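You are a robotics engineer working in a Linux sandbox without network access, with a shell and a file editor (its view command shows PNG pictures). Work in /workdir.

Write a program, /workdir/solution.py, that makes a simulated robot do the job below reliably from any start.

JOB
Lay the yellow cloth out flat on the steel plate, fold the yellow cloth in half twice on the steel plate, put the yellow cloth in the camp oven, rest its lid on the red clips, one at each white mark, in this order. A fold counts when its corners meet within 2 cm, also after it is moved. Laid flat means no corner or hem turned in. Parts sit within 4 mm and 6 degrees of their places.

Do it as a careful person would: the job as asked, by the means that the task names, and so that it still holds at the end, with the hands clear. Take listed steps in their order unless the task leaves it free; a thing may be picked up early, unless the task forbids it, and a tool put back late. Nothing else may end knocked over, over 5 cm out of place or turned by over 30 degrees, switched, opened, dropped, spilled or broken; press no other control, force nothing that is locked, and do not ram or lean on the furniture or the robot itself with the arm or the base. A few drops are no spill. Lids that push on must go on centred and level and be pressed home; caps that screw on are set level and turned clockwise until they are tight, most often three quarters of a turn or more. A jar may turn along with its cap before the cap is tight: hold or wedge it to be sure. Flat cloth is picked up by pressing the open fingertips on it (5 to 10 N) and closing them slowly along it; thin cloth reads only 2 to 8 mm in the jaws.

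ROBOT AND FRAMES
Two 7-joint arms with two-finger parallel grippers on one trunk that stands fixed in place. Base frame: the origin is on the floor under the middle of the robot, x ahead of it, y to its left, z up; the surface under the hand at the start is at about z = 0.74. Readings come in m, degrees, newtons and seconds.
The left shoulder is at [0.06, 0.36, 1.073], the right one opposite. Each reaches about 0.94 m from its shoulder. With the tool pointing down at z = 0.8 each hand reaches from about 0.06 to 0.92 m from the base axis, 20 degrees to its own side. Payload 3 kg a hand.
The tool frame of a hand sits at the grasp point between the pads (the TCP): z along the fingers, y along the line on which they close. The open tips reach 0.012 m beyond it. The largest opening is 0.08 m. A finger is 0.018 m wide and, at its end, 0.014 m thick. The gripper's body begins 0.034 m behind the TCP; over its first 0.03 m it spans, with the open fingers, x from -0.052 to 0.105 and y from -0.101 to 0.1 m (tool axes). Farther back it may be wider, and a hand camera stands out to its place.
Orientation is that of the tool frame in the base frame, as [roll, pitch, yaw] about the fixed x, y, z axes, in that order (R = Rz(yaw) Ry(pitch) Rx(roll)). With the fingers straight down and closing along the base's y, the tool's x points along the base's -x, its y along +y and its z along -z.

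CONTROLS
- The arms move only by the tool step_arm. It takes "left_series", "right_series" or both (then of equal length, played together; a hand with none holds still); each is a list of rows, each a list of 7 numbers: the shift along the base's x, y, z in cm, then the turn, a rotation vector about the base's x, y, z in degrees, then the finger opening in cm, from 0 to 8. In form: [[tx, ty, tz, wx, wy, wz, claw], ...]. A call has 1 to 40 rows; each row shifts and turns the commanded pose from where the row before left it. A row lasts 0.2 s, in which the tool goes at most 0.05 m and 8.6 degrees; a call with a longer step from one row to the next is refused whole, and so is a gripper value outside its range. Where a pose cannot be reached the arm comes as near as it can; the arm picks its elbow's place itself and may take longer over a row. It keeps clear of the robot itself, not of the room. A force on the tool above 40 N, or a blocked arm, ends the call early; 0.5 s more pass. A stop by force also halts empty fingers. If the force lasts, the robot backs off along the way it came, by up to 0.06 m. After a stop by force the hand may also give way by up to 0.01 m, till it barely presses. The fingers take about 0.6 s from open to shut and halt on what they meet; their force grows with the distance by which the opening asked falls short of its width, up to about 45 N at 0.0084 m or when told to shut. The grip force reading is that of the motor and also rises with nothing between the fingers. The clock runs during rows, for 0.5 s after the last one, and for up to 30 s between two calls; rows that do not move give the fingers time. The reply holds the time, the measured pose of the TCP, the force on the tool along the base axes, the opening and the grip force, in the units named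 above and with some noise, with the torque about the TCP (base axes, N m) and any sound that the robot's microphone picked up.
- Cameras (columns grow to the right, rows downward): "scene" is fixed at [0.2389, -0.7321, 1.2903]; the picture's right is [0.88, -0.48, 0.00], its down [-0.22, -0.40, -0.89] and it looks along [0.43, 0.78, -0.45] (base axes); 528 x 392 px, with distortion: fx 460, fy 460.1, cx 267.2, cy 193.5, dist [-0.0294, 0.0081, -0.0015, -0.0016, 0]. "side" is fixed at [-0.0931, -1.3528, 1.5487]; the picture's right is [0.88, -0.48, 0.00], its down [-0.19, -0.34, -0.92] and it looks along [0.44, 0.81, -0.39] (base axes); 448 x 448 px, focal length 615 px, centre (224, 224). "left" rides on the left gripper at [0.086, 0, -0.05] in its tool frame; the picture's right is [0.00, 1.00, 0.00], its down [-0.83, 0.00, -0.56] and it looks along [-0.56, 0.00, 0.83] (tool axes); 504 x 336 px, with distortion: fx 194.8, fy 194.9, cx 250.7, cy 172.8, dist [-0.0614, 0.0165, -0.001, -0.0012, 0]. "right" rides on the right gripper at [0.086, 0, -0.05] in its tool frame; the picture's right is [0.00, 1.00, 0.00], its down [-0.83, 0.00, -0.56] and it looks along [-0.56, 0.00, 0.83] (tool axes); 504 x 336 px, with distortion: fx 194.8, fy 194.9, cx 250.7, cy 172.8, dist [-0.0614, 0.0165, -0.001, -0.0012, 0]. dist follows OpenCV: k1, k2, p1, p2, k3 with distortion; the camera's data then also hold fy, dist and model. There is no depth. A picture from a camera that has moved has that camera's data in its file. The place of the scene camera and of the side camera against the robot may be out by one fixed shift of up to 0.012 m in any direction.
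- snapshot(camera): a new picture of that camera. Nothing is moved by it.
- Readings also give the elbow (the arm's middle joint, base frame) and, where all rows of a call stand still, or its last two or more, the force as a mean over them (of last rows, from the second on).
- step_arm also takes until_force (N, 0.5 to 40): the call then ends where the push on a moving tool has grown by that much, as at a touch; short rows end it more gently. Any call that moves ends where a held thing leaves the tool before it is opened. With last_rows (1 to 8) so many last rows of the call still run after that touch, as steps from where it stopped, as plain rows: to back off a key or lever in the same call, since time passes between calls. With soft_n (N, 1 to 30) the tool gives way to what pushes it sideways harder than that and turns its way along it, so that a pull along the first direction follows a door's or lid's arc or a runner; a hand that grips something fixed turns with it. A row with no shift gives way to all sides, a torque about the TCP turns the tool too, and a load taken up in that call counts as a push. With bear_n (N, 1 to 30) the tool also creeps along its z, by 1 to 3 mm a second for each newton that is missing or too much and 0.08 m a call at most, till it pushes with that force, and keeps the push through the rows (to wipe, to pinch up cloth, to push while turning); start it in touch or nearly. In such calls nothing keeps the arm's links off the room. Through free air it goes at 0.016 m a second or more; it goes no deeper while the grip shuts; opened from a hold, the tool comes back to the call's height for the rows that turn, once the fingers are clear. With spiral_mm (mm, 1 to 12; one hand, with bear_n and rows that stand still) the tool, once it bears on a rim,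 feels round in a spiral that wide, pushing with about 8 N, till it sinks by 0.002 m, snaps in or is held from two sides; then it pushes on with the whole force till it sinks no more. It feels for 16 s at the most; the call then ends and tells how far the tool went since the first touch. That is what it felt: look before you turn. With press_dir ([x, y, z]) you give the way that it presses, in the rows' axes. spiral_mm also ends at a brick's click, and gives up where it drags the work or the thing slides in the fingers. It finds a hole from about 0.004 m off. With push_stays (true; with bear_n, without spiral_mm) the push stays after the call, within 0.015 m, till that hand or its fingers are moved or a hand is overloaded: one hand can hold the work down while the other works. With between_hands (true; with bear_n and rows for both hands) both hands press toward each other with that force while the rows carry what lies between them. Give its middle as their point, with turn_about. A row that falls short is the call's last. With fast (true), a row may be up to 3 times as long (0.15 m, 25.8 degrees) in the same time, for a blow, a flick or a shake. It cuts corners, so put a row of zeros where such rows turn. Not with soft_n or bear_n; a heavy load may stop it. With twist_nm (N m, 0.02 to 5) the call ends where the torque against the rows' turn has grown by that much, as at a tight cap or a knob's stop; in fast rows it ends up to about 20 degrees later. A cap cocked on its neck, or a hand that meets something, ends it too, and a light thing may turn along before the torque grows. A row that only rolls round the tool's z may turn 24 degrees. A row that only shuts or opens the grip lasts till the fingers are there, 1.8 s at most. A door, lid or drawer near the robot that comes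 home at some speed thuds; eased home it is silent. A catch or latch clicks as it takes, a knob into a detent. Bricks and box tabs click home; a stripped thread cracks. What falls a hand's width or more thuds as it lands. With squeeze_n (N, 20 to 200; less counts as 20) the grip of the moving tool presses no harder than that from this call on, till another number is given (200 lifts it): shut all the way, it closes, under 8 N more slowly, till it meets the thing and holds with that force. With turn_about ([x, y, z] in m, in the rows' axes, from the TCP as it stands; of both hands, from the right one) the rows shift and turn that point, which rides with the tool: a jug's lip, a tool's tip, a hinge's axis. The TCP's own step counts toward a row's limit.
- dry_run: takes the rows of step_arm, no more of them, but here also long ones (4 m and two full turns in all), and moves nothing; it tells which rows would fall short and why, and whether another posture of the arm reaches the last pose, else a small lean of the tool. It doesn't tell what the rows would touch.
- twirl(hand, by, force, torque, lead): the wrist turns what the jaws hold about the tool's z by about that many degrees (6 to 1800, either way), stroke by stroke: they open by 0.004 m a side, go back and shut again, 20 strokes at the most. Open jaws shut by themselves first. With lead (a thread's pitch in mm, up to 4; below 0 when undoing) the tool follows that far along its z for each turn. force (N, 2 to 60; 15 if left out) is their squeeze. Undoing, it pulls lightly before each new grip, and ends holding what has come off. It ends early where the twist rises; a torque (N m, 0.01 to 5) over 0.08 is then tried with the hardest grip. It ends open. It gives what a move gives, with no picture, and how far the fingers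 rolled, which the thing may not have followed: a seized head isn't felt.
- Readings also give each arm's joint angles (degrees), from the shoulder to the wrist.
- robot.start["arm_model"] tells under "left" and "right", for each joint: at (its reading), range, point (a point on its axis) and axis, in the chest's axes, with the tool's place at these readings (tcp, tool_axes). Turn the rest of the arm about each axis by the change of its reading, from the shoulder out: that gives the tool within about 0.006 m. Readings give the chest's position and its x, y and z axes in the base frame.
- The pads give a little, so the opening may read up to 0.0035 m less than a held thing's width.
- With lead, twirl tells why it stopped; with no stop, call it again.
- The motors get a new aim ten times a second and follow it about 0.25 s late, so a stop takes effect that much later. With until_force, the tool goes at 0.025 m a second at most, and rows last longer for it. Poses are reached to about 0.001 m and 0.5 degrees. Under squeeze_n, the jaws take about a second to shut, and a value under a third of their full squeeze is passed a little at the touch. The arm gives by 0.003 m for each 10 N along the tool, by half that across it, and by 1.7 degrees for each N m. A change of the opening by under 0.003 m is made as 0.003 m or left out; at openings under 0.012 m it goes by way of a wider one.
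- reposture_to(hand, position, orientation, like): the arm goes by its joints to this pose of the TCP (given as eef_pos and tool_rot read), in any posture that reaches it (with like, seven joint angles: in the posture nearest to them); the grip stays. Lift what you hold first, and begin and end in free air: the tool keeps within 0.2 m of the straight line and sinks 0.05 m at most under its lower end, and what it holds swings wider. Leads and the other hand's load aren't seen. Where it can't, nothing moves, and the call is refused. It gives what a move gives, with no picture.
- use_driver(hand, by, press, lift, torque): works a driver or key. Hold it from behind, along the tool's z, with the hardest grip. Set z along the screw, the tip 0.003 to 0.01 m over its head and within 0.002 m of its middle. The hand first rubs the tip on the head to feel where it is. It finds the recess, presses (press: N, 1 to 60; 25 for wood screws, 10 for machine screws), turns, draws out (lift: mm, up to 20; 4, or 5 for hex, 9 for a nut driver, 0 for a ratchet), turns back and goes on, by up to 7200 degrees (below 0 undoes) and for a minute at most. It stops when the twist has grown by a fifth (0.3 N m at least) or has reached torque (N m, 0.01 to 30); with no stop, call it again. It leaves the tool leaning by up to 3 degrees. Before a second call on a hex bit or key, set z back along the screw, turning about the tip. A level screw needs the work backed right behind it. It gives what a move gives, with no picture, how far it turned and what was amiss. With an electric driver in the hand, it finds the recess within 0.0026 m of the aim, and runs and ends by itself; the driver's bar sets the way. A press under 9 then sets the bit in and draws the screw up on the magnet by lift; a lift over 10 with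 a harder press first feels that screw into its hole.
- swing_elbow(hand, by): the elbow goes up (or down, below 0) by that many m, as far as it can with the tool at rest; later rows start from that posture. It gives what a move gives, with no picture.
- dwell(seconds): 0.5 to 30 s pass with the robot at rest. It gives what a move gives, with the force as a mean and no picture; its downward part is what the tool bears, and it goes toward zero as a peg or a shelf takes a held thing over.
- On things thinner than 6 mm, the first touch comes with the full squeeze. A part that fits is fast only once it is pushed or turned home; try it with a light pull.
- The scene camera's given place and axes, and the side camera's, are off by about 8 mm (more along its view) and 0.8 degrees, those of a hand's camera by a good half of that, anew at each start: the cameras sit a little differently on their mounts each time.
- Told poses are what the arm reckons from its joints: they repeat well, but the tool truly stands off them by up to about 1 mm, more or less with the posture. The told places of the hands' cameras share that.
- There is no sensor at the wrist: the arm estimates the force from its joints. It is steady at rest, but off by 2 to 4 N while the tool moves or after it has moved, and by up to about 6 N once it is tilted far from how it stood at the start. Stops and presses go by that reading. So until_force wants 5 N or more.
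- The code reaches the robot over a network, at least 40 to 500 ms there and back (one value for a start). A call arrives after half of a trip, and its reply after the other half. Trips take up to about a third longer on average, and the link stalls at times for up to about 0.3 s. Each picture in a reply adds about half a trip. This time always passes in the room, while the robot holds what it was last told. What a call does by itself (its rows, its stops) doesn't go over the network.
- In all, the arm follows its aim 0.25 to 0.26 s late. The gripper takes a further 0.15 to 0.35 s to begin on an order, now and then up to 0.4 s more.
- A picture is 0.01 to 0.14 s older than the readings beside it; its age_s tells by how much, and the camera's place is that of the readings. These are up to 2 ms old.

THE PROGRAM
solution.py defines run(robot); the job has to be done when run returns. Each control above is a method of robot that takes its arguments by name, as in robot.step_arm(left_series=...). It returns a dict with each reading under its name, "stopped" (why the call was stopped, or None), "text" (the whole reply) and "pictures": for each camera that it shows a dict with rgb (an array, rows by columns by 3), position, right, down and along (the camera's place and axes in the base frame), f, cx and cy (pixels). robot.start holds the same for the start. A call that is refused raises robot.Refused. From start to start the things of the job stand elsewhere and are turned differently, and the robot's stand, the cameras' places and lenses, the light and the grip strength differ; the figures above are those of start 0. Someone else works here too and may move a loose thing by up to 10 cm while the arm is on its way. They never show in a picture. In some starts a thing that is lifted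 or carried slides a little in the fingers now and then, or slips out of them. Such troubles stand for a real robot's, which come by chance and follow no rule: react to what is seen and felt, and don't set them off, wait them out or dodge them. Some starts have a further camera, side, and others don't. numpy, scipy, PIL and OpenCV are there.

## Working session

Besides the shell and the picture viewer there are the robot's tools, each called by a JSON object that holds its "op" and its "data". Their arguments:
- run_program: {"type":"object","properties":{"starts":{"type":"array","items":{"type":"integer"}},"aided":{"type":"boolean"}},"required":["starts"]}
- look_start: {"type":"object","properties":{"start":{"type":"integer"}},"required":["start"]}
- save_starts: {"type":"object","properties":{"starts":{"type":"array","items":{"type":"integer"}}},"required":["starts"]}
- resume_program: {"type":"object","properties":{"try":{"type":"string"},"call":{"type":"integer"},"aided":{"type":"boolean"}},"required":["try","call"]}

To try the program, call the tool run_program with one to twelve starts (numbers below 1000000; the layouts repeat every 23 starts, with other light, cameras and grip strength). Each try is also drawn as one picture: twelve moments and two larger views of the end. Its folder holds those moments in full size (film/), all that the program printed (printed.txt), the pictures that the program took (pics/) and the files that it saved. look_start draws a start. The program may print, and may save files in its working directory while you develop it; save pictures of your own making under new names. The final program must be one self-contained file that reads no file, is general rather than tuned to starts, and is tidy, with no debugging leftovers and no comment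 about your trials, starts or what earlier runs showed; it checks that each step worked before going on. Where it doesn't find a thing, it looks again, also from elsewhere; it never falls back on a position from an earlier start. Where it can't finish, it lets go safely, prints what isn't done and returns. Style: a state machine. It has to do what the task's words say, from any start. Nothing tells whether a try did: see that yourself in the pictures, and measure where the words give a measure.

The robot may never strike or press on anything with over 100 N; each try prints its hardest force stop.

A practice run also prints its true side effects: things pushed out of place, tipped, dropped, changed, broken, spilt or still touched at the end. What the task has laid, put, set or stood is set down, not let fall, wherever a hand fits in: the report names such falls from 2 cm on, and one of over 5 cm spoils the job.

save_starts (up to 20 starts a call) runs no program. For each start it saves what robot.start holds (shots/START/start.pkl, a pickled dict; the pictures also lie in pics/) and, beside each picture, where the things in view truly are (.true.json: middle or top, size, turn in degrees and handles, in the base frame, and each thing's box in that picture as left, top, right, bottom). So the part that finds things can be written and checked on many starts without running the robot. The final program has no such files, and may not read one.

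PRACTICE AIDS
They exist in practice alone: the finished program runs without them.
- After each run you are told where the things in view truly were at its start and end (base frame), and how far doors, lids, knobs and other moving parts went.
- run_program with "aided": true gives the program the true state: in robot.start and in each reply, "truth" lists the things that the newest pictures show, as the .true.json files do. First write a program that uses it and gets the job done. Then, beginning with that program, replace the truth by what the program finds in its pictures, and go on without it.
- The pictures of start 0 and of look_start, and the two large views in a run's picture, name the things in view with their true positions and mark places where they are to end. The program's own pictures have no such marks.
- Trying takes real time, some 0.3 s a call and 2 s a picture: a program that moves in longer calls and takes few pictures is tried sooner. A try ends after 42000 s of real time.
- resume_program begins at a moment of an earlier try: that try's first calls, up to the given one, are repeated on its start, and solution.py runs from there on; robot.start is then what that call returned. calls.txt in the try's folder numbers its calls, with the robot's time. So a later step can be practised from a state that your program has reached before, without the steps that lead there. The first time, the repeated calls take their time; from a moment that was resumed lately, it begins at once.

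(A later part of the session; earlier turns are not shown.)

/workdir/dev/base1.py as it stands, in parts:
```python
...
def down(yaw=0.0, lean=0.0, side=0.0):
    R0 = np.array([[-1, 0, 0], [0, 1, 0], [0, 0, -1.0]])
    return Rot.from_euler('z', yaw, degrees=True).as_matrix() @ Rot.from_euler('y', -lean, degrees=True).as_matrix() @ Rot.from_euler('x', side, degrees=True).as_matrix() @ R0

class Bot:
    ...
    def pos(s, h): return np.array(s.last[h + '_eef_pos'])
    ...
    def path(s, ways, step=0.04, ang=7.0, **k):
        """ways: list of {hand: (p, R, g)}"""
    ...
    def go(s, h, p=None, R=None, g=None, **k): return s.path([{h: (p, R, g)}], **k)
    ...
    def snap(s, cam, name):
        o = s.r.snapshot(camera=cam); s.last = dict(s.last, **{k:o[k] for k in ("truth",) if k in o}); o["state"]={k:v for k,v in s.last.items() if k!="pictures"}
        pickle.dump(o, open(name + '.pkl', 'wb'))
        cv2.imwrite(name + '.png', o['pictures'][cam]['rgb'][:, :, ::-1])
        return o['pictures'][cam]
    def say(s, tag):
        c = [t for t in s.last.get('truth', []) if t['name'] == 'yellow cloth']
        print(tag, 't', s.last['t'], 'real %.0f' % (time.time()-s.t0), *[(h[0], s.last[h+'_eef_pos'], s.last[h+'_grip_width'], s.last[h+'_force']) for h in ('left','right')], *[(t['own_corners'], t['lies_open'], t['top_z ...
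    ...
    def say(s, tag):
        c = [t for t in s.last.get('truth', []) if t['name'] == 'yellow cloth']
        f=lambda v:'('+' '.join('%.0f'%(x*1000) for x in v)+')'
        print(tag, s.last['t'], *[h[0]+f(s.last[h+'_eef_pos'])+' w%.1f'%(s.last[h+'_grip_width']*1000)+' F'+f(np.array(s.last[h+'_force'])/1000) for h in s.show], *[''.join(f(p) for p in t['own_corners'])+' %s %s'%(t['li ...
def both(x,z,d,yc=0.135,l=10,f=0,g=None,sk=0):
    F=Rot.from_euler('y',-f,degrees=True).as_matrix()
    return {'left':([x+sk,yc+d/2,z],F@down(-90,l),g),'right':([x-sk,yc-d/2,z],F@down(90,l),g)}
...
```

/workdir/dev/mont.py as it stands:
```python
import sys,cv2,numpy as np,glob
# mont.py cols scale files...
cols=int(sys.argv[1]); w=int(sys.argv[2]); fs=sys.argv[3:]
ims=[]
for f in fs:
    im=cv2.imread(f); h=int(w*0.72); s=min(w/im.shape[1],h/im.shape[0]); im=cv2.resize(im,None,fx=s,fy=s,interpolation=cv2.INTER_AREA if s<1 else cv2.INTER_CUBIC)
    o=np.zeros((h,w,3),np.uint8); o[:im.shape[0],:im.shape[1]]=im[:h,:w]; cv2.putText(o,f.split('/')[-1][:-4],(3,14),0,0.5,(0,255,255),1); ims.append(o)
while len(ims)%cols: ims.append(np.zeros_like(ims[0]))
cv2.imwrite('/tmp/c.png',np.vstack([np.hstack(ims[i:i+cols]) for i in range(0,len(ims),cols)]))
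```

View /tmp/c.png

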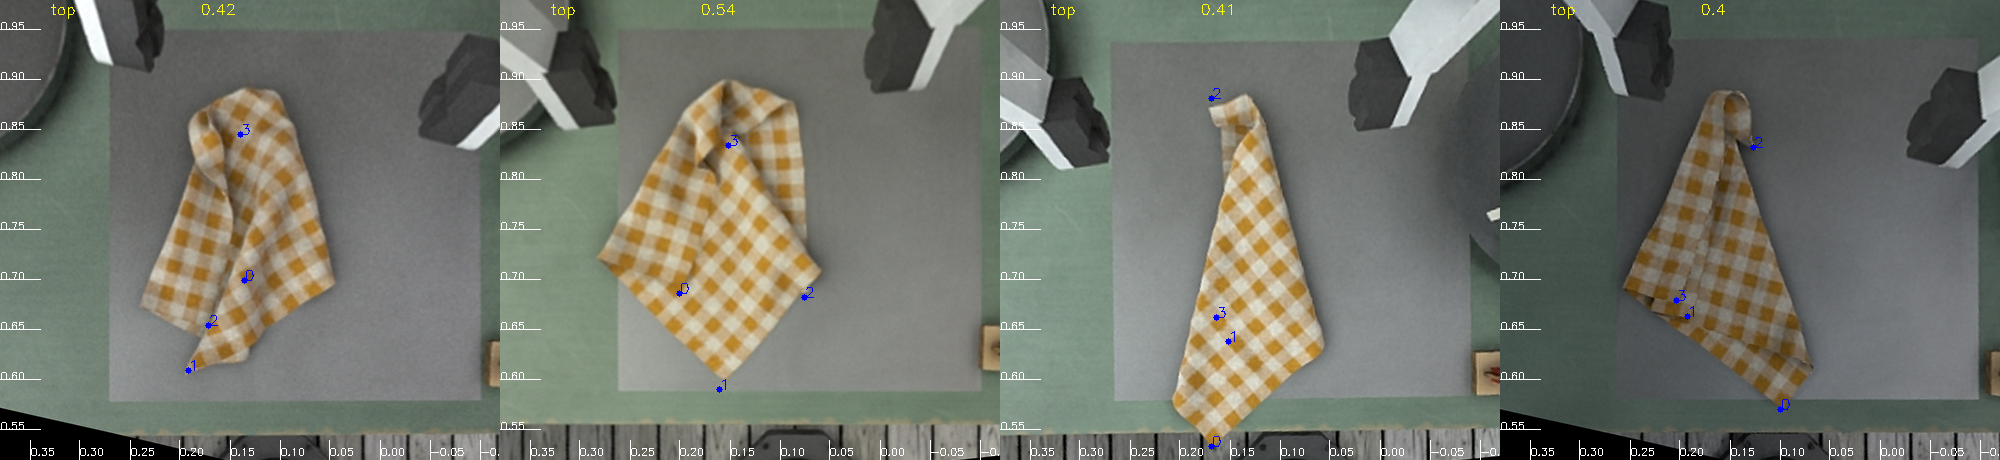

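```bash
cd /workdir; cat > dev/exp11.py <<'EOF'
def run(robot):
    b = Bot(robot)
    b.path([{'left':([0.66,0.40,1.0],down(0,-10)),'right':([0.66,-0.22,1.0],down(0,-10))}]); b.snap('left','L0'); b.snap('right','R0')
    b.path([{'right':([0.55,-0.25,1.0],down(0)),'left':([0.70,0.12,0.96],down(0,-20))}]); b.snap('left','L1')
    b.go('left',[0.72,0.10,0.92],down(-90,0)); b.snap('left','L2')
    b.go('left',[0.72,0.2,0.97],down(0,0))
    b.go('left',[0.74,0.24,0.97],down(90,-28)); b.snap('left','L3')
    b.go('left',[0.66,0.53,0.90],down(0,-25)); b.snap('left','H')
    b.go('left',[0.80,0.44,0.90],down(0,20)); b.snap('left','D')
    b.path([{'left':([0.55,0.35,1.0],down(0)),'right':([0.68,0.03,0.96],down(0,-10))}]); b.snap('right','R1')
    b.go('right',[0.70,0.05,0.92],down(90,0)); b.snap('right','R2')
    b.go('right',[0.66,0.0,0.97],down(0,0))
    b.go('right',[0.74,-0.06,0.97],down(-85,-28)); b.snap('right','R3')
    b.go('right',[0.80,-0.33,0.98],down(-85,-20)); b.snap('right','O1')
    b.go('right',[0.66,-0.23,0.98],down(0,0))
    b.go('right',[0.72,-0.23,0.99],down(180,-30) if 0 else down(90,0)); b.go('right',[0.72,-0.23,0.99],down(179,-30)); b.snap('right','O2')
    b.go('right',[0.56,-0.23,0.86],down(179,-25)); b.snap('right','B')
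    b.go('right',[0.58,-0.15,0.95],down(90,0))
    for l in (10,20):
        for d in (0.2,0.16,0.14,0.12,0.10,0.09,0.08,0.07):
            b.path([both(0.66,0.88,d,0.1,l)]); 
            if 'out of reach' in b.last['text']: break
        print(l,d); b.say('min'); b.path([both(0.66,0.88,0.25,0.1,l)])
    for yaw in (-60,-45,-30,30,45,60):
        Rz=Rot.from_euler('z',yaw,degrees=True).as_matrix()
        for d in (0.25,0.2,0.16,0.14,0.12,0.10,0.09,0.08):
            c=np.array([0.69,0.1,0.88]); v=Rz@[0,d/2,0]
            b.path([{'left':(c+v,down(-90+yaw,18)),'right':(c-v,down(90+yaw,18))}])
            if 'out of reach' in b.last['text']: break
        print('yaw',yaw,d,'%.3f'%np.linalg.norm(b.pos('left')-b.pos('right'))); b.path([{'left':(c+v/d*0.28,),'right':(c-v/d*0.28,)}])
EOF
cat dev/base1.py dev/exp11.py > solution.py
```

```text
(no output)
```

{"op": "run_program", "data": {"starts": [0,1,2,3,5,6,7,8,9,10,11,12], "aided": true}}

```text
start 0: the program ran to its end; ended at 104 s after 81 calls; force stops 0; side effects: none; picture: runs/023_start0/film.png
truly, at the start (base frame, m): yellow cloth middle [0.676, 0.537, 0.759], its own corners [[0.672, 0.545, 0.741], [0.682, 0.451, 0.746], [0.697, 0.455, 0.763], [0.602, 0.611, 0.741]], 29% lying open; steel plate top [0.765, 0.085, 0.74], turned -90.0 degrees; oven top [0.825, -0.208, 0.766], turned -99.0 degrees; camp oven middle [0.825, -0.208, 0.786], turned -99.0 degrees; rim clip middle [0.591, -0.112, 0.76], turned -87.0 degrees; rim clip middle [0.594, -0.166, 0.76], turned -87.0 degrees; rim clip middle [0.597, -0.22, 0.76], turned -87.0 degrees; rim clip middle [0.6, -0.274, 0.76], turned -87.0 degrees; rim clip middle [0.603, -0.328, 0.76], turned -87.0 degrees; camp oven lid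 middle [0.945, 0.444, 0.766], turned -88.0 degrees; clip board middle [0.597, -0.22, 0.752], turned -87.0 degrees
truly, at the end (base frame, m): yellow cloth middle [0.676, 0.537, 0.759], its own corners [[0.672, 0.545, 0.741], [0.682, 0.451, 0.746], [0.697, 0.455, 0.763], [0.602, 0.611, 0.741]], 29% lying open; steel plate top [0.765, 0.085, 0.74], turned -90.0 degrees; oven top [0.825, -0.208, 0.766], turned -99.0 degrees; camp oven middle [0.825, -0.208, 0.786], turned -99.0 degrees; rim clip middle [0.591, -0.112, 0.76], turned -87.0 degrees; rim clip middle [0.594, -0.166, 0.76], turned -87.0 degrees; rim clip middle [0.597, -0.22, 0.76], turned -87.0 degrees; rim clip middle [0.6, -0.274, 0.76], turned -87.0 degrees; rim clip middle [0.603, -0.328, 0.76], turned -87.0 degrees; camp oven lid middle [0.945, 0.444, 0.766], turned -88.0 degrees; clip board middle [0.597, -0.22, 0.752], turned -87.0 degrees; camp oven leaflet middle [1.131, 0.02, 0.873], turned -90.0 degrees
10 0.07
min 61.7 l(662 142 880) w80.2 F(-1 23 2) r(663 57 879) w80.2 F(1 -22 -2) (672 545 741)(682 451 746)(697 455 763)(602 611 741) 0.29 0.793
20 0.07
min 69.6 l(660 136 880) w80.2 F(0 2 1) r(660 65 880) w80.2 F(-1 -0 -1) (672 545 741)(682 451 746)(697 455 763)(602 611 741) 0.29 0.793
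['left hand out of reach, approached as far as the arm can: row 9 (row 9: the arm is stretched; short by 0.005 m and 2.0 degrees)']
yaw -60 0.25 0.246
['left hand out of reach, approached as far as the arm can: row 1 (row 1: the arm is stretched; short by 0.018 m and 0.0 degrees)']
yaw -45 0.08 0.080
yaw -30 0.08 0.080
yaw 30 0.08 0.079
['right hand out of reach, approached as far as the arm can: row 2 (row 2: the arm is stretched; short by 0.007 m and 2.0 degrees)']
yaw 45 0.25 0.259
['right hand out of reach, approached as far as the arm can: row 1 (row 1: the arm is stretched; short by 0.021 m and 0.0 degrees)']
['right hand out of reach, approached as far as the arm can: row 1 (row 1: the arm is stretched; short by 0.013 m and 5.0 degrees)']
yaw 60 0.25 0.265
['right hand out of reach, approached as far as the arm can: row 1 (row 1: the arm is stretched; short by 0.028 m and 0.0 degrees)']

start 1: the program ran to its end; ended at 124 s after 81 calls; force stops 0; side effects: none; picture: runs/023_start1/film.png
truly, at the start (base frame, m): yellow cloth middle [0.676, 0.537, 0.759], its own corners [[0.671, 0.546, 0.741], [0.682, 0.451, 0.746], [0.697, 0.456, 0.763], [0.602, 0.611, 0.741]], 29% lying open; steel plate top [0.765, 0.085, 0.74], turned -90.0 degrees; oven top [0.84, -0.272, 0.766], turned -82.0 degrees; camp oven middle [0.84, -0.272, 0.786], turned -82.0 degrees; rim clip middle [0.617, -0.126, 0.76], turned -93.0 degrees; rim clip middle [0.614, -0.18, 0.76], turned -93.0 degrees; rim clip middle [0.611, -0.234, 0.76], turned -93.0 degrees; rim clip middle [0.608, -0.288, 0.76], turned -93.0 degrees; rim clip middle [0.605, -0.342, 0.76], turned -93.0 degrees; camp oven lid middle [0.941, 0.435, 0.766], turned -87.0 degrees; clip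 board middle [0.611, -0.234, 0.752], turned -93.0 degrees
truly, at the end (base frame, m): yellow cloth middle [0.676, 0.537, 0.759], its own corners [[0.671, 0.546, 0.741], [0.682, 0.451, 0.746], [0.697, 0.456, 0.763], [0.602, 0.611, 0.741]], 29% lying open; steel plate top [0.765, 0.085, 0.74], turned -90.0 degrees; oven top [0.84, -0.272, 0.766], turned -82.0 degrees; camp oven middle [0.84, -0.272, 0.786], turned -82.0 degrees; rim clip middle [0.617, -0.126, 0.76], turned -93.0 degrees; rim clip middle [0.614, -0.18, 0.76], turned -93.0 degrees; rim clip middle [0.611, -0.234, 0.76], turned -93.0 degrees; rim clip middle [0.608, -0.288, 0.76], turned -93.0 degrees; rim clip middle [0.605, -0.342, 0.76], turned -93.0 degrees; camp oven lid middle [0.941, 0.435, 0.766], turned -87.0 degrees; clip board middle [0.611, -0.234, 0.752], turned -93.0 degrees; camp oven leaflet middle [1.127, 0.064, 0.873], turned -91.0 degrees
10 0.07
min 72.2 l(663 143 880) w80.1 F(6 23 -2) r(663 59 880) w80.1 F(-6 -23 1) (671 546 741)(682 451 746)(697 456 763)(602 611 741) 0.29 0.793
20 0.07
min 82.2 l(660 136 880) w80.1 F(1 1 -0) r(660 64 880) w80.1 F(-0 -1 0) (671 546 741)(682 451 746)(697 456 763)(602 611 741) 0.29 0.793
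['left hand out of reach, approached as far as the arm can: row 9 (row 9: the arm is stretched; short by 0.006 m and 2.0 degrees)']
yaw -60 0.25 0.247
['left hand out of reach, approached as far as the arm can: row 1 (row 1: the arm is stretched; short by 0.018 m and 0.0 degrees)']
yaw -45 0.08 0.081
yaw -30 0.08 0.080
yaw 30 0.08 0.080
['right hand out of reach, approached as far as the arm can: row 2 (row 2: the arm is stretched; short by 0.008 m and 2.0 degrees)']
yaw 45 0.25 0.260
['right hand out of reach, approached as far as the arm can: row 1 (row 1: the arm is stretched; short by 0.022 m and 0.0 degrees)']
['right hand out of reach, approached as far as the arm can: row 1 (row 1: the arm is stretched; short by 0.013 m and 5.0 degrees)']
yaw 60 0.25 0.265
['right hand out of reach, approached as far as the arm can: row 1 (row 1: the arm is stretched; short by 0.028 m and 0.0 degrees)']

start 2: the program ran to its end; ended at 110 s after 81 calls; force stops 0; side effects: none; picture: runs/023_start2/film.png
truly, at the start (base frame, m): yellow cloth middle [0.676, 0.537, 0.759], its own corners [[0.671, 0.546, 0.741], [0.682, 0.451, 0.746], [0.697, 0.456, 0.763], [0.602, 0.611, 0.741]], 29% lying open; steel plate top [0.765, 0.085, 0.74], turned -90.0 degrees; oven top [0.83, -0.287, 0.766], turned -94.0 degrees; camp oven middle [0.83, -0.287, 0.786], turned -94.0 degrees; rim clip middle [0.625, -0.119, 0.76], turned -92.0 degrees; rim clip middle [0.623, -0.173, 0.76], turned -92.0 degrees; rim clip middle [0.621, -0.227, 0.76], turned -92.0 degrees; rim clip middle [0.619, -0.281, 0.76], turned -92.0 degrees; rim clip middle [0.617, -0.335, 0.76], turned -92.0 degrees; camp oven lid middle [0.946, 0.441, 0.766], turned -89.0 degrees; clip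 board middle [0.621, -0.227, 0.752], turned -92.0 degrees
truly, at the end (base frame, m): yellow cloth middle [0.676, 0.537, 0.759], its own corners [[0.671, 0.546, 0.741], [0.682, 0.451, 0.746], [0.697, 0.456, 0.763], [0.602, 0.611, 0.741]], 29% lying open; steel plate top [0.765, 0.085, 0.74], turned -90.0 degrees; oven top [0.83, -0.287, 0.766], turned -94.0 degrees; camp oven middle [0.83, -0.287, 0.786], turned -94.0 degrees; rim clip middle [0.625, -0.119, 0.76], turned -92.0 degrees; rim clip middle [0.623, -0.173, 0.76], turned -92.0 degrees; rim clip middle [0.621, -0.227, 0.76], turned -92.0 degrees; rim clip middle [0.619, -0.281, 0.76], turned -92.0 degrees; rim clip middle [0.617, -0.335, 0.76], turned -92.0 degrees; camp oven lid middle [0.946, 0.441, 0.766], turned -89.0 degrees; clip board middle [0.621, -0.227, 0.752], turned -92.0 degrees; camp oven leaflet middle [1.116, 0.011, 0.873], turned -94.0 degrees
10 0.07
min 65.0 l(663 143 879) w80.0 F(6 20 -3) r(663 59 880) w80.0 F(-8 -21 2) (671 546 741)(682 451 746)(697 456 763)(602 611 741) 0.29 0.793
20 0.07
min 73.2 l(660 135 880) w80.0 F(1 -0 -1) r(660 66 880) w80.0 F(-0 2 1) (671 546 741)(682 451 746)(697 456 763)(602 611 741) 0.29 0.793
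['left hand out of reach, approached as far as the arm can: row 9 (row 9: the arm is stretched; short by 0.006 m and 2.0 degrees)']
yaw -60 0.25 0.246
['left hand out of reach, approached as far as the arm can: row 1 (row 1: the arm is stretched; short by 0.019 m and 0.0 degrees)']
yaw -45 0.08 0.081
yaw -30 0.08 0.080
yaw 30 0.08 0.080
['right hand out of reach, approached as far as the arm can: row 2 (row 2: the arm is stretched; short by 0.007 m and 2.0 degrees)']
yaw 45 0.25 0.259
['right hand out of reach, approached as far as the arm can: row 1 (row 1: the arm is stretched; short by 0.021 m and 0.0 degrees)']
['right hand out of reach, approached as far as the arm can: row 1 (row 1: the arm is stretched; short by 0.013 m and 5.0 degrees)']
yaw 60 0.25 0.265
['right hand out of reach, approached as far as the arm can: row 1 (row 1: the arm is stretched; short by 0.028 m and 0.0 degrees)']

start 3: the program ran to its end; ended at 136 s after 81 calls; force stops 0; side effects: none; picture: runs/023_start3/film.png
truly, at the start (base frame, m): yellow cloth middle [0.676, 0.537, 0.759], its own corners [[0.671, 0.546, 0.741], [0.682, 0.451, 0.746], [0.697, 0.456, 0.763], [0.602, 0.611, 0.741]], 29% lying open; steel plate top [0.765, 0.085, 0.74], turned -90.0 degrees; oven top [0.815, -0.189, 0.766], turned -96.0 degrees; camp oven middle [0.815, -0.189, 0.786], turned -96.0 degrees; rim clip middle [0.605, -0.122, 0.76], turned -89.0 degrees; rim clip middle [0.606, -0.176, 0.76], turned -89.0 degrees; rim clip middle [0.607, -0.23, 0.76], turned -89.0 degrees; rim clip middle [0.608, -0.284, 0.76], turned -89.0 degrees; rim clip middle [0.609, -0.338, 0.76], turned -89.0 degrees; camp oven lid middle [0.929, 0.452, 0.766], turned -105.0 degrees; clip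 board middle [0.607, -0.23, 0.752], turned -89.0 degrees
truly, at the end (base frame, m): yellow cloth middle [0.676, 0.537, 0.759], its own corners [[0.671, 0.546, 0.741], [0.682, 0.451, 0.746], [0.697, 0.456, 0.763], [0.602, 0.611, 0.741]], 29% lying open; steel plate top [0.765, 0.085, 0.74], turned -90.0 degrees; oven top [0.815, -0.189, 0.766], turned -96.0 degrees; camp oven middle [0.815, -0.189, 0.786], turned -96.0 degrees; rim clip middle [0.605, -0.122, 0.76], turned -89.0 degrees; rim clip middle [0.606, -0.176, 0.76], turned -89.0 degrees; rim clip middle [0.607, -0.23, 0.76], turned -89.0 degrees; rim clip middle [0.608, -0.284, 0.76], turned -89.0 degrees; rim clip middle [0.609, -0.338, 0.76], turned -89.0 degrees; camp oven lid middle [0.929, 0.452, 0.766], turned -105.0 degrees; clip board middle [0.607, -0.23, 0.752], turned -89.0 degrees; camp oven leaflet middle [1.107, 0.041, 0.873], turned -90.0 degrees
10 0.07
min 79.2 l(663 144 880) w80.0 F(3 24 1) r(663 58 879) w80.0 F(-3 -26 -0) (671 546 741)(682 451 746)(697 456 763)(602 611 741) 0.29 0.793
20 0.07
min 90.1 l(660 136 880) w80.0 F(0 -1 1) r(660 65 879) w80.0 F(-1 1 0) (671 546 741)(682 451 746)(697 456 763)(602 611 741) 0.29 0.793
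['left hand out of reach, approached as far as the arm can: row 9 (row 9: the arm is stretched; short by 0.006 m and 2.0 degrees)']
yaw -60 0.25 0.247
['left hand out of reach, approached as far as the arm can: row 1 (row 1: the arm is stretched; short by 0.018 m and 0.0 degrees)']
yaw -45 0.08 0.080
yaw -30 0.08 0.081
yaw 30 0.08 0.080
['right hand out of reach, approached as far as the arm can: row 2 (row 2: the arm is stretched; short by 0.008 m and 2.0 degrees)']
yaw 45 0.25 0.260
['right hand out of reach, approached as far as the arm can: row 1 (row 1: the arm is stretched; short by 0.022 m and 0.0 degrees)']
['right hand out of reach, approached as far as the arm can: row 1 (row 1: the arm is stretched; short by 0.014 m and 5.0 degrees)']
yaw 60 0.25 0.264
['right hand out of reach, approached as far as the arm can: row 1 (row 1: the arm is stretched; short by 0.028 m and 0.0 degrees)']

start 5: the program ran to its end; ended at 133 s after 81 calls; force stops 0; side effects: none; picture: runs/023_start5/film.png
truly, at the start (base frame, m): yellow cloth middle [0.676, 0.537, 0.759], its own corners [[0.672, 0.545, 0.741], [0.682, 0.451, 0.746], [0.697, 0.455, 0.763], [0.602, 0.611, 0.741]], 29% lying open; steel plate top [0.765, 0.085, 0.74], turned -90.0 degrees; oven top [0.831, -0.255, 0.766], turned -93.0 degrees; camp oven middle [0.831, -0.255, 0.786], turned -93.0 degrees; rim clip middle [0.596, -0.112, 0.76], turned -91.0 degrees; rim clip middle [0.594, -0.166, 0.76], turned -91.0 degrees; rim clip middle [0.593, -0.22, 0.76], turned -91.0 degrees; rim clip middle [0.592, -0.274, 0.76], turned -91.0 degrees; rim clip middle [0.591, -0.328, 0.76], turned -91.0 degrees; camp oven lid middle [0.936, 0.443, 0.766], turned -82.0 degrees; clip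 board middle [0.593, -0.22, 0.752], turned -91.0 degrees
truly, at the end (base frame, m): yellow cloth middle [0.676, 0.537, 0.759], its own corners [[0.672, 0.545, 0.741], [0.682, 0.451, 0.746], [0.697, 0.455, 0.763], [0.602, 0.611, 0.741]], 29% lying open; steel plate top [0.765, 0.085, 0.74], turned -90.0 degrees; oven top [0.831, -0.255, 0.766], turned -93.0 degrees; camp oven middle [0.831, -0.255, 0.786], turned -93.0 degrees; rim clip middle [0.596, -0.112, 0.76], turned -91.0 degrees; rim clip middle [0.594, -0.166, 0.76], turned -91.0 degrees; rim clip middle [0.593, -0.22, 0.76], turned -91.0 degrees; rim clip middle [0.592, -0.274, 0.76], turned -91.0 degrees; rim clip middle [0.591, -0.328, 0.76], turned -91.0 degrees; camp oven lid middle [0.936, 0.443, 0.766], turned -82.0 degrees; clip board middle [0.593, -0.22, 0.752], turned -91.0 degrees; camp oven leaflet middle [1.115, 0.047, 0.873], turned -87.0 degrees
10 0.07
min 74.2 l(662 141 880) w80.0 F(-1 18 2) r(663 57 879) w80.0 F(1 -20 -1) (672 545 741)(682 451 746)(697 455 763)(602 611 741) 0.29 0.793
20 0.07
min 84.3 l(660 136 880) w80.0 F(0 -1 -2) r(660 64 880) w80.0 F(-1 1 1) (672 545 741)(682 451 746)(697 455 763)(602 611 741) 0.29 0.793
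['left hand out of reach, approached as far as the arm can: row 9 (row 9: the arm is stretched; short by 0.005 m and 2.0 degrees)']
yaw -60 0.25 0.247
['left hand out of reach, approached as far as the arm can: row 1 (row 1: the arm is stretched; short by 0.018 m and 0.0 degrees)']
yaw -45 0.08 0.081
yaw -30 0.08 0.080
yaw 30 0.08 0.080
['right hand out of reach, approached as far as the arm can: row 2 (row 2: the arm is stretched; short by 0.007 m and 2.0 degrees)']
yaw 45 0.25 0.260
['right hand out of reach, approached as far as the arm can: row 1 (row 1: the arm is stretched; short by 0.021 m and 0.0 degrees)']
['right hand out of reach, approached as far as the arm can: row 1 (row 1: the arm is stretched; short by 0.013 m and 5.0 degrees)']
yaw 60 0.25 0.265
['right hand out of reach, approached as far as the arm can: row 1 (row 1: the arm is stretched; short by 0.028 m and 0.0 degrees)']

start 6: the program ran to its end; ended at 115 s after 81 calls; force stops 0; side effects: none; picture: runs/023_start6/film.png
truly, at the start (base frame, m): yellow cloth middle [0.676, 0.537, 0.759], its own corners [[0.672, 0.545, 0.741], [0.682, 0.451, 0.746], [0.697, 0.455, 0.763], [0.602, 0.611, 0.741]], 29% lying open; steel plate top [0.765, 0.085, 0.74], turned -90.0 degrees; oven top [0.829, -0.26, 0.766], turned -94.0 degrees; camp oven middle [0.829, -0.26, 0.786], turned -94.0 degrees; rim clip middle [0.601, -0.122, 0.76], turned -90.0 degrees; rim clip middle [0.601, -0.176, 0.76], turned -90.0 degrees; rim clip middle [0.602, -0.23, 0.76], turned -90.0 degrees; rim clip middle [0.602, -0.284, 0.76], turned -90.0 degrees; rim clip middle [0.602, -0.338, 0.76], turned -90.0 degrees; camp oven lid middle [0.935, 0.426, 0.766], turned -94.0 degrees; clip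 board middle [0.602, -0.23, 0.752], turned -90.0 degrees
truly, at the end (base frame, m): yellow cloth middle [0.676, 0.537, 0.759], its own corners [[0.672, 0.545, 0.741], [0.682, 0.451, 0.746], [0.697, 0.455, 0.763], [0.602, 0.611, 0.741]], 29% lying open; steel plate top [0.765, 0.085, 0.74], turned -90.0 degrees; oven top [0.829, -0.26, 0.766], turned -94.0 degrees; camp oven middle [0.829, -0.26, 0.786], turned -94.0 degrees; rim clip middle [0.601, -0.122, 0.76], turned -90.0 degrees; rim clip middle [0.601, -0.176, 0.76], turned -90.0 degrees; rim clip middle [0.602, -0.23, 0.76], turned -90.0 degrees; rim clip middle [0.602, -0.284, 0.76], turned -90.0 degrees; rim clip middle [0.602, -0.338, 0.76], turned -90.0 degrees; camp oven lid middle [0.935, 0.426, 0.766], turned -94.0 degrees; clip board middle [0.602, -0.23, 0.752], turned -90.0 degrees; camp oven leaflet middle [1.119, 0.026, 0.873], turned -90.0 degrees
10 0.07
min 66.1 l(662 143 879) w80.0 F(2 26 -2) r(663 58 880) w80.0 F(-2 -25 1) (672 545 741)(682 451 746)(697 455 763)(602 611 741) 0.29 0.793
20 0.07
min 75.1 l(660 135 880) w80.0 F(1 1 1) r(660 64 880) w80.0 F(-2 -1 -0) (672 545 741)(682 451 746)(697 455 763)(602 611 741) 0.29 0.793
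['left hand out of reach, approached as far as the arm can: row 9 (row 9: the arm is stretched; short by 0.006 m and 2.0 degrees)']
yaw -60 0.25 0.246
['left hand out of reach, approached as far as the arm can: row 1 (row 1: the arm is stretched; short by 0.018 m and 0.0 degrees)']
yaw -45 0.08 0.079
yaw -30 0.08 0.079
yaw 30 0.08 0.079
['right hand out of reach, approached as far as the arm can: row 2 (row 2: the arm is stretched; short by 0.007 m and 2.0 degrees)']
yaw 45 0.25 0.258
['right hand out of reach, approached as far as the arm can: row 1 (row 1: the arm is stretched; short by 0.021 m and 0.0 degrees)']
['right hand out of reach, approached as far as the arm can: row 1 (row 1: the arm is stretched; short by 0.013 m and 5.0 degrees)']
yaw 60 0.25 0.264
['right hand out of reach, approached as far as the arm can: row 1 (row 1: the arm is stretched; short by 0.027 m and 0.0 degrees)']

start 7: the program ran to its end; ended at 100 s after 81 calls; force stops 0; side effects: none; picture: runs/023_start7/film.png
truly, at the start (base frame, m): yellow cloth middle [0.676, 0.537, 0.759], its own corners [[0.672, 0.545, 0.741], [0.682, 0.451, 0.746], [0.697, 0.455, 0.763], [0.602, 0.611, 0.741]], 29% lying open; steel plate top [0.765, 0.085, 0.74], turned -90.0 degrees; oven top [0.83, -0.256, 0.766], turned -88.0 degrees; camp oven middle [0.83, -0.256, 0.786], turned -88.0 degrees; rim clip middle [0.595, -0.131, 0.76], turned -89.0 degrees; rim clip middle [0.596, -0.185, 0.76], turned -89.0 degrees; rim clip middle [0.597, -0.239, 0.76], turned -89.0 degrees; rim clip middle [0.598, -0.293, 0.76], turned -89.0 degrees; rim clip middle [0.6, -0.347, 0.76], turned -89.0 degrees; camp oven lid middle [0.923, 0.426, 0.766], turned -86.0 degrees; clip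 board middle [0.597, -0.239, 0.752], turned -89.0 degrees
truly, at the end (base frame, m): yellow cloth middle [0.676, 0.537, 0.759], its own corners [[0.672, 0.545, 0.741], [0.682, 0.451, 0.746], [0.697, 0.455, 0.763], [0.602, 0.611, 0.741]], 29% lying open; steel plate top [0.765, 0.085, 0.74], turned -90.0 degrees; oven top [0.83, -0.256, 0.766], turned -88.0 degrees; camp oven middle [0.83, -0.256, 0.786], turned -88.0 degrees; rim clip middle [0.595, -0.131, 0.76], turned -89.0 degrees; rim clip middle [0.596, -0.185, 0.76], turned -89.0 degrees; rim clip middle [0.597, -0.239, 0.76], turned -89.0 degrees; rim clip middle [0.598, -0.293, 0.76], turned -89.0 degrees; rim clip middle [0.6, -0.347, 0.76], turned -89.0 degrees; camp oven lid middle [0.923, 0.426, 0.766], turned -86.0 degrees; clip board middle [0.597, -0.239, 0.752], turned -89.0 degrees; camp oven leaflet middle [1.112, 0.032, 0.873], turned -86.0 degrees
10 0.07
min 60.3 l(663 142 879) w80.1 F(2 22 -1) r(663 58 880) w80.1 F(-3 -23 0) (672 545 741)(682 451 746)(697 455 763)(602 611 741) 0.29 0.793
20 0.07
min 67.7 l(660 136 880) w80.1 F(-0 1 1) r(661 65 880) w80.1 F(-1 -3 -0) (672 545 741)(682 451 746)(697 455 763)(602 611 741) 0.29 0.793
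['left hand out of reach, approached as far as the arm can: row 9 (row 9: the arm is stretched; short by 0.004 m and 2.0 degrees)']
yaw -60 0.25 0.246
['left hand out of reach, approached as far as the arm can: row 1 (row 1: the arm is stretched; short by 0.017 m and 0.0 degrees)']
yaw -45 0.08 0.081
yaw -30 0.08 0.079
yaw 30 0.08 0.081
['right hand out of reach, approached as far as the arm can: row 2 (row 2: the arm is stretched; short by 0.007 m and 2.0 degrees)']
yaw 45 0.25 0.259
['right hand out of reach, approached as far as the arm can: row 1 (row 1: the arm is stretched; short by 0.021 m and 0.0 degrees)']
['right hand out of reach, approached as far as the arm can: row 1 (row 1: the arm is stretched; short by 0.013 m and 5.0 degrees)']
yaw 60 0.25 0.265
['right hand out of reach, approached as far as the arm can: row 1 (row 1: the arm is stretched; short by 0.027 m and 0.0 degrees)']

start 8: the program ran to its end; ended at 121 s after 81 calls; force stops 0; side effects: none; picture: runs/023_start8/film.png
truly, at the start (base frame, m): yellow cloth middle [0.676, 0.537, 0.759], its own corners [[0.672, 0.545, 0.741], [0.682, 0.451, 0.746], [0.697, 0.455, 0.763], [0.602, 0.611, 0.741]], 29% lying open; steel plate top [0.765, 0.085, 0.74], turned -90.0 degrees; oven top [0.834, -0.254, 0.766], turned -85.0 degrees; camp oven middle [0.834, -0.254, 0.786], turned -85.0 degrees; rim clip middle [0.625, -0.132, 0.76], turned -99.0 degrees; rim clip middle [0.617, -0.186, 0.76], turned -99.0 degrees; rim clip middle [0.608, -0.239, 0.76], turned -99.0 degrees; rim clip middle [0.6, -0.292, 0.76], turned -99.0 degrees; rim clip middle [0.591, -0.346, 0.76], turned -99.0 degrees; camp oven lid middle [0.902, 0.465, 0.766], turned -94.0 degrees; clip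 board middle [0.608, -0.239, 0.752], turned -99.0 degrees
truly, at the end (base frame, m): yellow cloth middle [0.676, 0.537, 0.759], its own corners [[0.672, 0.545, 0.741], [0.682, 0.451, 0.746], [0.697, 0.455, 0.763], [0.602, 0.611, 0.741]], 29% lying open; steel plate top [0.765, 0.085, 0.74], turned -90.0 degrees; oven top [0.834, -0.254, 0.766], turned -85.0 degrees; camp oven middle [0.834, -0.254, 0.786], turned -85.0 degrees; rim clip middle [0.625, -0.132, 0.76], turned -99.0 degrees; rim clip middle [0.617, -0.186, 0.76], turned -99.0 degrees; rim clip middle [0.608, -0.239, 0.76], turned -99.0 degrees; rim clip middle [0.6, -0.292, 0.76], turned -99.0 degrees; rim clip middle [0.591, -0.346, 0.76], turned -99.0 degrees; camp oven lid middle [0.902, 0.465, 0.766], turned -94.0 degrees; clip board middle [0.608, -0.239, 0.752], turned -99.0 degrees; camp oven leaflet middle [1.116, 0.034, 0.873], turned -88.0 degrees
10 0.07
min 69.4 l(662 143 880) w80.0 F(1 19 -3) r(663 59 880) w80.0 F(-2 -22 2) (672 545 741)(682 451 746)(697 455 763)(602 611 741) 0.29 0.793
20 0.07
min 80.8 l(660 135 880) w80.0 F(2 -0 -1) r(660 66 880) w80.0 F(-1 0 0) (672 545 741)(682 451 746)(697 455 763)(602 611 741) 0.29 0.793
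['left hand out of reach, approached as far as the arm can: row 9 (row 9: the arm is stretched; short by 0.005 m and 2.0 degrees)']
yaw -60 0.25 0.246
['left hand out of reach, approached as far as the arm can: row 1 (row 1: the arm is stretched; short by 0.018 m and 0.0 degrees)']
yaw -45 0.08 0.079
yaw -30 0.08 0.080
yaw 30 0.08 0.080
['right hand out of reach, approached as far as the arm can: row 2 (row 2: the arm is stretched; short by 0.007 m and 3.0 degrees)']
yaw 45 0.25 0.259
['right hand out of reach, approached as far as the arm can: row 1 (row 1: the arm is stretched; short by 0.022 m and 0.0 degrees)']
['right hand out of reach, approached as far as the arm can: row 1 (row 1: the arm is stretched; short by 0.013 m and 5.0 degrees)']
yaw 60 0.25 0.266
['right hand out of reach, approached as far as the arm can: row 1 (row 1: the arm is stretched; short by 0.028 m and 0.0 degrees)']

start 9: the program ran to its end; ended at 107 s after 81 calls; force stops 0; side effects: none; picture: runs/023_start9/film.png
truly, at the start (base frame, m): yellow cloth middle [0.676, 0.537, 0.759], its own corners [[0.671, 0.546, 0.741], [0.682, 0.451, 0.746], [0.697, 0.456, 0.763], [0.602, 0.611, 0.741]], 29% lying open; steel plate top [0.765, 0.085, 0.74], turned -90.0 degrees; oven top [0.806, -0.208, 0.766], turned -90.0 degrees; camp oven middle [0.806, -0.208, 0.786], turned -90.0 degrees; rim clip middle [0.608, -0.117, 0.76], turned -93.0 degrees; rim clip middle [0.605, -0.171, 0.76], turned -93.0 degrees; rim clip middle [0.602, -0.225, 0.76], turned -93.0 degrees; rim clip middle [0.599, -0.279, 0.76], turned -93.0 degrees; rim clip middle [0.596, -0.333, 0.76], turned -93.0 degrees; camp oven lid middle [0.945, 0.444, 0.766], turned -86.0 degrees; clip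 board middle [0.602, -0.225, 0.752], turned -93.0 degrees
truly, at the end (base frame, m): yellow cloth middle [0.676, 0.537, 0.759], its own corners [[0.671, 0.546, 0.741], [0.682, 0.451, 0.746], [0.697, 0.456, 0.763], [0.602, 0.611, 0.741]], 29% lying open; steel plate top [0.765, 0.085, 0.74], turned -90.0 degrees; oven top [0.806, -0.208, 0.766], turned -90.0 degrees; camp oven middle [0.806, -0.208, 0.786], turned -90.0 degrees; rim clip middle [0.608, -0.117, 0.76], turned -93.0 degrees; rim clip middle [0.605, -0.171, 0.76], turned -93.0 degrees; rim clip middle [0.602, -0.225, 0.76], turned -93.0 degrees; rim clip middle [0.599, -0.279, 0.76], turned -93.0 degrees; rim clip middle [0.596, -0.333, 0.76], turned -93.0 degrees; camp oven lid middle [0.945, 0.444, 0.766], turned -86.0 degrees; clip board middle [0.602, -0.225, 0.752], turned -93.0 degrees; camp oven leaflet middle [1.088, 0.012, 0.873], turned -96.0 degrees
10 0.07
min 63.8 l(662 143 880) w80.1 F(1 25 1) r(663 58 880) w80.1 F(-1 -25 -2) (671 546 741)(682 451 746)(697 456 763)(602 611 741) 0.29 0.793
20 0.07
min 71.9 l(660 136 881) w80.1 F(-1 3 -1) r(660 65 880) w80.1 F(0 0 -2) (671 546 741)(682 451 746)(697 456 763)(602 611 741) 0.29 0.793
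['left hand out of reach, approached as far as the arm can: row 9 (row 9: the arm is stretched; short by 0.006 m and 2.0 degrees)']
yaw -60 0.25 0.247
['left hand out of reach, approached as far as the arm can: row 1 (row 1: the arm is stretched; short by 0.018 m and 0.0 degrees)']
yaw -45 0.08 0.080
yaw -30 0.08 0.080
yaw 30 0.08 0.079
['right hand out of reach, approached as far as the arm can: row 2 (row 2: the arm is stretched; short by 0.008 m and 3.0 degrees)']
yaw 45 0.25 0.261
['right hand out of reach, approached as far as the arm can: row 1 (row 1: the arm is stretched; short by 0.022 m and 0.0 degrees)']
['right hand out of reach, approached as far as the arm can: row 1 (row 1: the arm is stretched; short by 0.013 m and 5.0 degrees)']
yaw 60 0.25 0.266
['right hand out of reach, approached as far as the arm can: row 1 (row 1: the arm is stretched; short by 0.027 m and 0.0 degrees)']

start 10: the program ran to its end; ended at 108 s after 81 calls; force stops 0; side effects: none; picture: runs/023_start10/film.png
truly, at the start (base frame, m): yellow cloth middle [0.676, 0.537, 0.759], its own corners [[0.672, 0.545, 0.741], [0.682, 0.451, 0.746], [0.697, 0.455, 0.763], [0.602, 0.611, 0.741]], 29% lying open; steel plate top [0.765, 0.085, 0.74], turned -90.0 degrees; oven top [0.812, -0.21, 0.766], turned -86.0 degrees; camp oven middle [0.812, -0.21, 0.786], turned -86.0 degrees; rim clip middle [0.613, -0.129, 0.76], turned -90.0 degrees; rim clip middle [0.613, -0.183, 0.76], turned -90.0 degrees; rim clip middle [0.613, -0.237, 0.76], turned -90.0 degrees; rim clip middle [0.613, -0.291, 0.76], turned -90.0 degrees; rim clip middle [0.613, -0.345, 0.76], turned -90.0 degrees; camp oven lid middle [0.922, 0.451, 0.766], turned -77.0 degrees; clip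 board middle [0.613, -0.237, 0.752], turned -90.0 degrees
truly, at the end (base frame, m): yellow cloth middle [0.676, 0.537, 0.759], its own corners [[0.672, 0.545, 0.741], [0.682, 0.451, 0.746], [0.697, 0.455, 0.763], [0.602, 0.611, 0.741]], 29% lying open; steel plate top [0.765, 0.085, 0.74], turned -90.0 degrees; oven top [0.812, -0.21, 0.766], turned -86.0 degrees; camp oven middle [0.812, -0.21, 0.786], turned -86.0 degrees; rim clip middle [0.613, -0.129, 0.76], turned -90.0 degrees; rim clip middle [0.613, -0.183, 0.76], turned -90.0 degrees; rim clip middle [0.613, -0.237, 0.76], turned -90.0 degrees; rim clip middle [0.613, -0.291, 0.76], turned -90.0 degrees; rim clip middle [0.613, -0.345, 0.76], turned -90.0 degrees; camp oven lid middle [0.922, 0.451, 0.766], turned -77.0 degrees; clip board middle [0.613, -0.237, 0.752], turned -90.0 degrees; camp oven leaflet middle [1.111, 0.046, 0.873], turned -94.0 degrees
10 0.07
min 61.7 l(663 143 880) w80.1 F(0 24 0) r(663 59 879) w80.1 F(-1 -20 -1) (672 545 741)(682 451 746)(697 455 763)(602 611 741) 0.29 0.793
20 0.07
min 70.8 l(660 136 880) w80.1 F(-3 1 0) r(660 65 880) w80.1 F(0 1 1) (672 545 741)(682 451 746)(697 455 763)(602 611 741) 0.29 0.793
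['left hand out of reach, approached as far as the arm can: row 9 (row 9: the arm is stretched; short by 0.006 m and 2.0 degrees)']
yaw -60 0.25 0.246
['left hand out of reach, approached as far as the arm can: row 1 (row 1: the arm is stretched; short by 0.018 m and 0.0 degrees)']
yaw -45 0.08 0.081
yaw -30 0.08 0.081
yaw 30 0.08 0.080
['right hand out of reach, approached as far as the arm can: row 2 (row 2: the arm is stretched; short by 0.008 m and 3.0 degrees)']
yaw 45 0.25 0.260
['right hand out of reach, approached as far as the arm can: row 1 (row 1: the arm is stretched; short by 0.022 m and 0.0 degrees)']
['right hand out of reach, approached as far as the arm can: row 1 (row 1: the arm is stretched; short by 0.013 m and 5.0 degrees)']
yaw 60 0.25 0.265
['right hand out of reach, approached as far as the arm can: row 1 (row 1: the arm is stretched; short by 0.028 m and 0.0 degrees)']

start 11: the program ran to its end; ended at 105 s after 81 calls; force stops 0; side effects: none; picture: runs/023_start11/film.png
truly, at the start (base frame, m): yellow cloth middle [0.676, 0.537, 0.759], its own corners [[0.672, 0.545, 0.741], [0.682, 0.451, 0.746], [0.697, 0.455, 0.763], [0.602, 0.611, 0.741]], 29% lying open; steel plate top [0.765, 0.085, 0.74], turned -90.0 degrees; oven top [0.811, -0.261, 0.766], turned -90.0 degrees; camp oven middle [0.811, -0.261, 0.786], turned -90.0 degrees; rim clip middle [0.617, -0.127, 0.76], turned -97.0 degrees; rim clip middle [0.61, -0.181, 0.76], turned -97.0 degrees; rim clip middle [0.603, -0.234, 0.76], turned -97.0 degrees; rim clip middle [0.596, -0.288, 0.76], turned -97.0 degrees; rim clip middle [0.589, -0.342, 0.76], turned -97.0 degrees; camp oven lid middle [0.919, 0.459, 0.766], turned -94.0 degrees;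 clip board middle [0.603, -0.234, 0.752], turned -97.0 degrees
truly, at the end (base frame, m): yellow cloth middle [0.676, 0.537, 0.759], its own corners [[0.672, 0.545, 0.741], [0.682, 0.451, 0.746], [0.697, 0.455, 0.763], [0.602, 0.611, 0.741]], 29% lying open; steel plate top [0.765, 0.085, 0.74], turned -90.0 degrees; oven top [0.811, -0.261, 0.766], turned -90.0 degrees; camp oven middle [0.811, -0.261, 0.786], turned -90.0 degrees; rim clip middle [0.617, -0.127, 0.76], turned -97.0 degrees; rim clip middle [0.61, -0.181, 0.76], turned -97.0 degrees; rim clip middle [0.603, -0.234, 0.76], turned -97.0 degrees; rim clip middle [0.596, -0.288, 0.76], turned -97.0 degrees; rim clip middle [0.589, -0.342, 0.76], turned -97.0 degrees; camp oven lid middle [0.919, 0.459, 0.766], turned -94.0 degrees; clip board middle [0.603, -0.234, 0.752], turned -97.0 degrees; camp oven leaflet middle [1.112, 0.023, 0.873], turned -91.0 degrees
10 0.07
min 61.6 l(662 143 879) w80.1 F(-0 21 -2) r(663 59 880) w80.1 F(-1 -22 2) (672 545 741)(682 451 746)(697 455 763)(602 611 741) 0.29 0.793
20 0.07
min 69.8 l(659 134 880) w80.1 F(-1 -0 -0) r(660 65 880) w80.1 F(1 1 1) (672 545 741)(682 451 746)(697 455 763)(602 611 741) 0.29 0.793
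['left hand out of reach, approached as far as the arm can: row 9 (row 9: the arm is stretched; short by 0.005 m and 2.0 degrees)']
yaw -60 0.25 0.248
['left hand out of reach, approached as far as the arm can: row 1 (row 1: the arm is stretched; short by 0.017 m and 0.0 degrees)']
yaw -45 0.08 0.080
yaw -30 0.08 0.080
yaw 30 0.08 0.080
['right hand out of reach, approached as far as the arm can: row 2 (row 2: the arm is stretched; short by 0.007 m and 3.0 degrees)']
yaw 45 0.25 0.259
['right hand out of reach, approached as far as the arm can: row 1 (row 1: the arm is stretched; short by 0.022 m and 0.0 degrees)']
['right hand out of reach, approached as far as the arm can: row 1 (row 1: the arm is stretched; short by 0.013 m and 6.0 degrees)']
yaw 60 0.25 0.266
['right hand out of reach, approached as far as the arm can: row 1 (row 1: the arm is stretched; short by 0.028 m and 0.0 degrees)']

start 12: the program ran to its end; ended at 105 s after 81 calls; force stops 0; side effects: none; picture: runs/023_start12/film.png
truly, at the start (base frame, m): yellow cloth middle [0.676, 0.537, 0.759], its own corners [[0.672, 0.545, 0.741], [0.682, 0.451, 0.746], [0.697, 0.455, 0.763], [0.602, 0.611, 0.741]], 29% lying open; steel plate top [0.765, 0.085, 0.74], turned -90.0 degrees; oven top [0.817, -0.255, 0.766], turned -98.0 degrees; camp oven middle [0.817, -0.255, 0.786], turned -98.0 degrees; rim clip middle [0.587, -0.128, 0.76], turned -86.0 degrees; rim clip middle [0.591, -0.182, 0.76], turned -86.0 degrees; rim clip middle [0.595, -0.236, 0.76], turned -86.0 degrees; rim clip middle [0.599, -0.289, 0.76], turned -86.0 degrees; rim clip middle [0.603, -0.343, 0.76], turned -86.0 degrees; camp oven lid middle [0.934, 0.462, 0.766], turned -73.0 degrees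; clip board middle [0.595, -0.236, 0.752], turned -86.0 degrees
truly, at the end (base frame, m): yellow cloth middle [0.676, 0.537, 0.759], its own corners [[0.672, 0.545, 0.741], [0.682, 0.451, 0.746], [0.697, 0.455, 0.763], [0.602, 0.611, 0.741]], 29% lying open; steel plate top [0.765, 0.085, 0.74], turned -90.0 degrees; oven top [0.817, -0.255, 0.766], turned -98.0 degrees; camp oven middle [0.817, -0.255, 0.786], turned -98.0 degrees; rim clip middle [0.587, -0.128, 0.76], turned -86.0 degrees; rim clip middle [0.591, -0.182, 0.76], turned -86.0 degrees; rim clip middle [0.595, -0.236, 0.76], turned -86.0 degrees; rim clip middle [0.599, -0.289, 0.76], turned -86.0 degrees; rim clip middle [0.603, -0.343, 0.76], turned -86.0 degrees; camp oven lid middle [0.934, 0.462, 0.766], turned -73.0 degrees; clip board middle [0.595, -0.236, 0.752], turned -86.0 degrees; camp oven leaflet middle [1.098, 0.026, 0.873], turned -90.0 degrees
10 0.07
min 60.8 l(662 143 879) w80.0 F(2 23 -4) r(663 59 880) w80.0 F(-4 -22 3) (672 545 741)(682 451 746)(697 455 763)(602 611 741) 0.29 0.793
20 0.07
min 69.1 l(659 135 880) w80.0 F(-2 -0 1) r(660 65 879) w80.0 F(-1 -0 1) (672 545 741)(682 451 746)(697 455 763)(602 611 741) 0.29 0.793
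['left hand out of reach, approached as far as the arm can: row 9 (row 9: the arm is stretched; short by 0.006 m and 2.0 degrees)']
yaw -60 0.25 0.248
['left hand out of reach, approached as far as the arm can: row 1 (row 1: the arm is stretched; short by 0.018 m and 0.0 degrees)']
yaw -45 0.08 0.081
yaw -30 0.08 0.079
yaw 30 0.08 0.080
['right hand out of reach, approached as far as the arm can: row 2 (row 2: the arm is stretched; short by 0.007 m and 3.0 degrees)']
yaw 45 0.25 0.259
['right hand out of reach, approached as far as the arm can: row 1 (row 1: the arm is stretched; short by 0.022 m and 0.0 degrees)']
['right hand out of reach, approached as far as the arm can: row 1 (row 1: the arm is stretched; short by 0.013 m and 5.0 degrees)']
yaw 60 0.25 0.265
['right hand out of reach, approached as far as the arm can: row 1 (row 1: the arm is stretched; short by 0.027 m and 0.0 degrees)']
```

```bash
cd /workdir; python dev/mont.py 4 500 runs/023_start3/{L0,L1,L2,L3,R0,R1,R2,R3,H,D,O1,O2,B}.png runs/023_start{7,8,9}/O2.png
```

```text
(no output)
```

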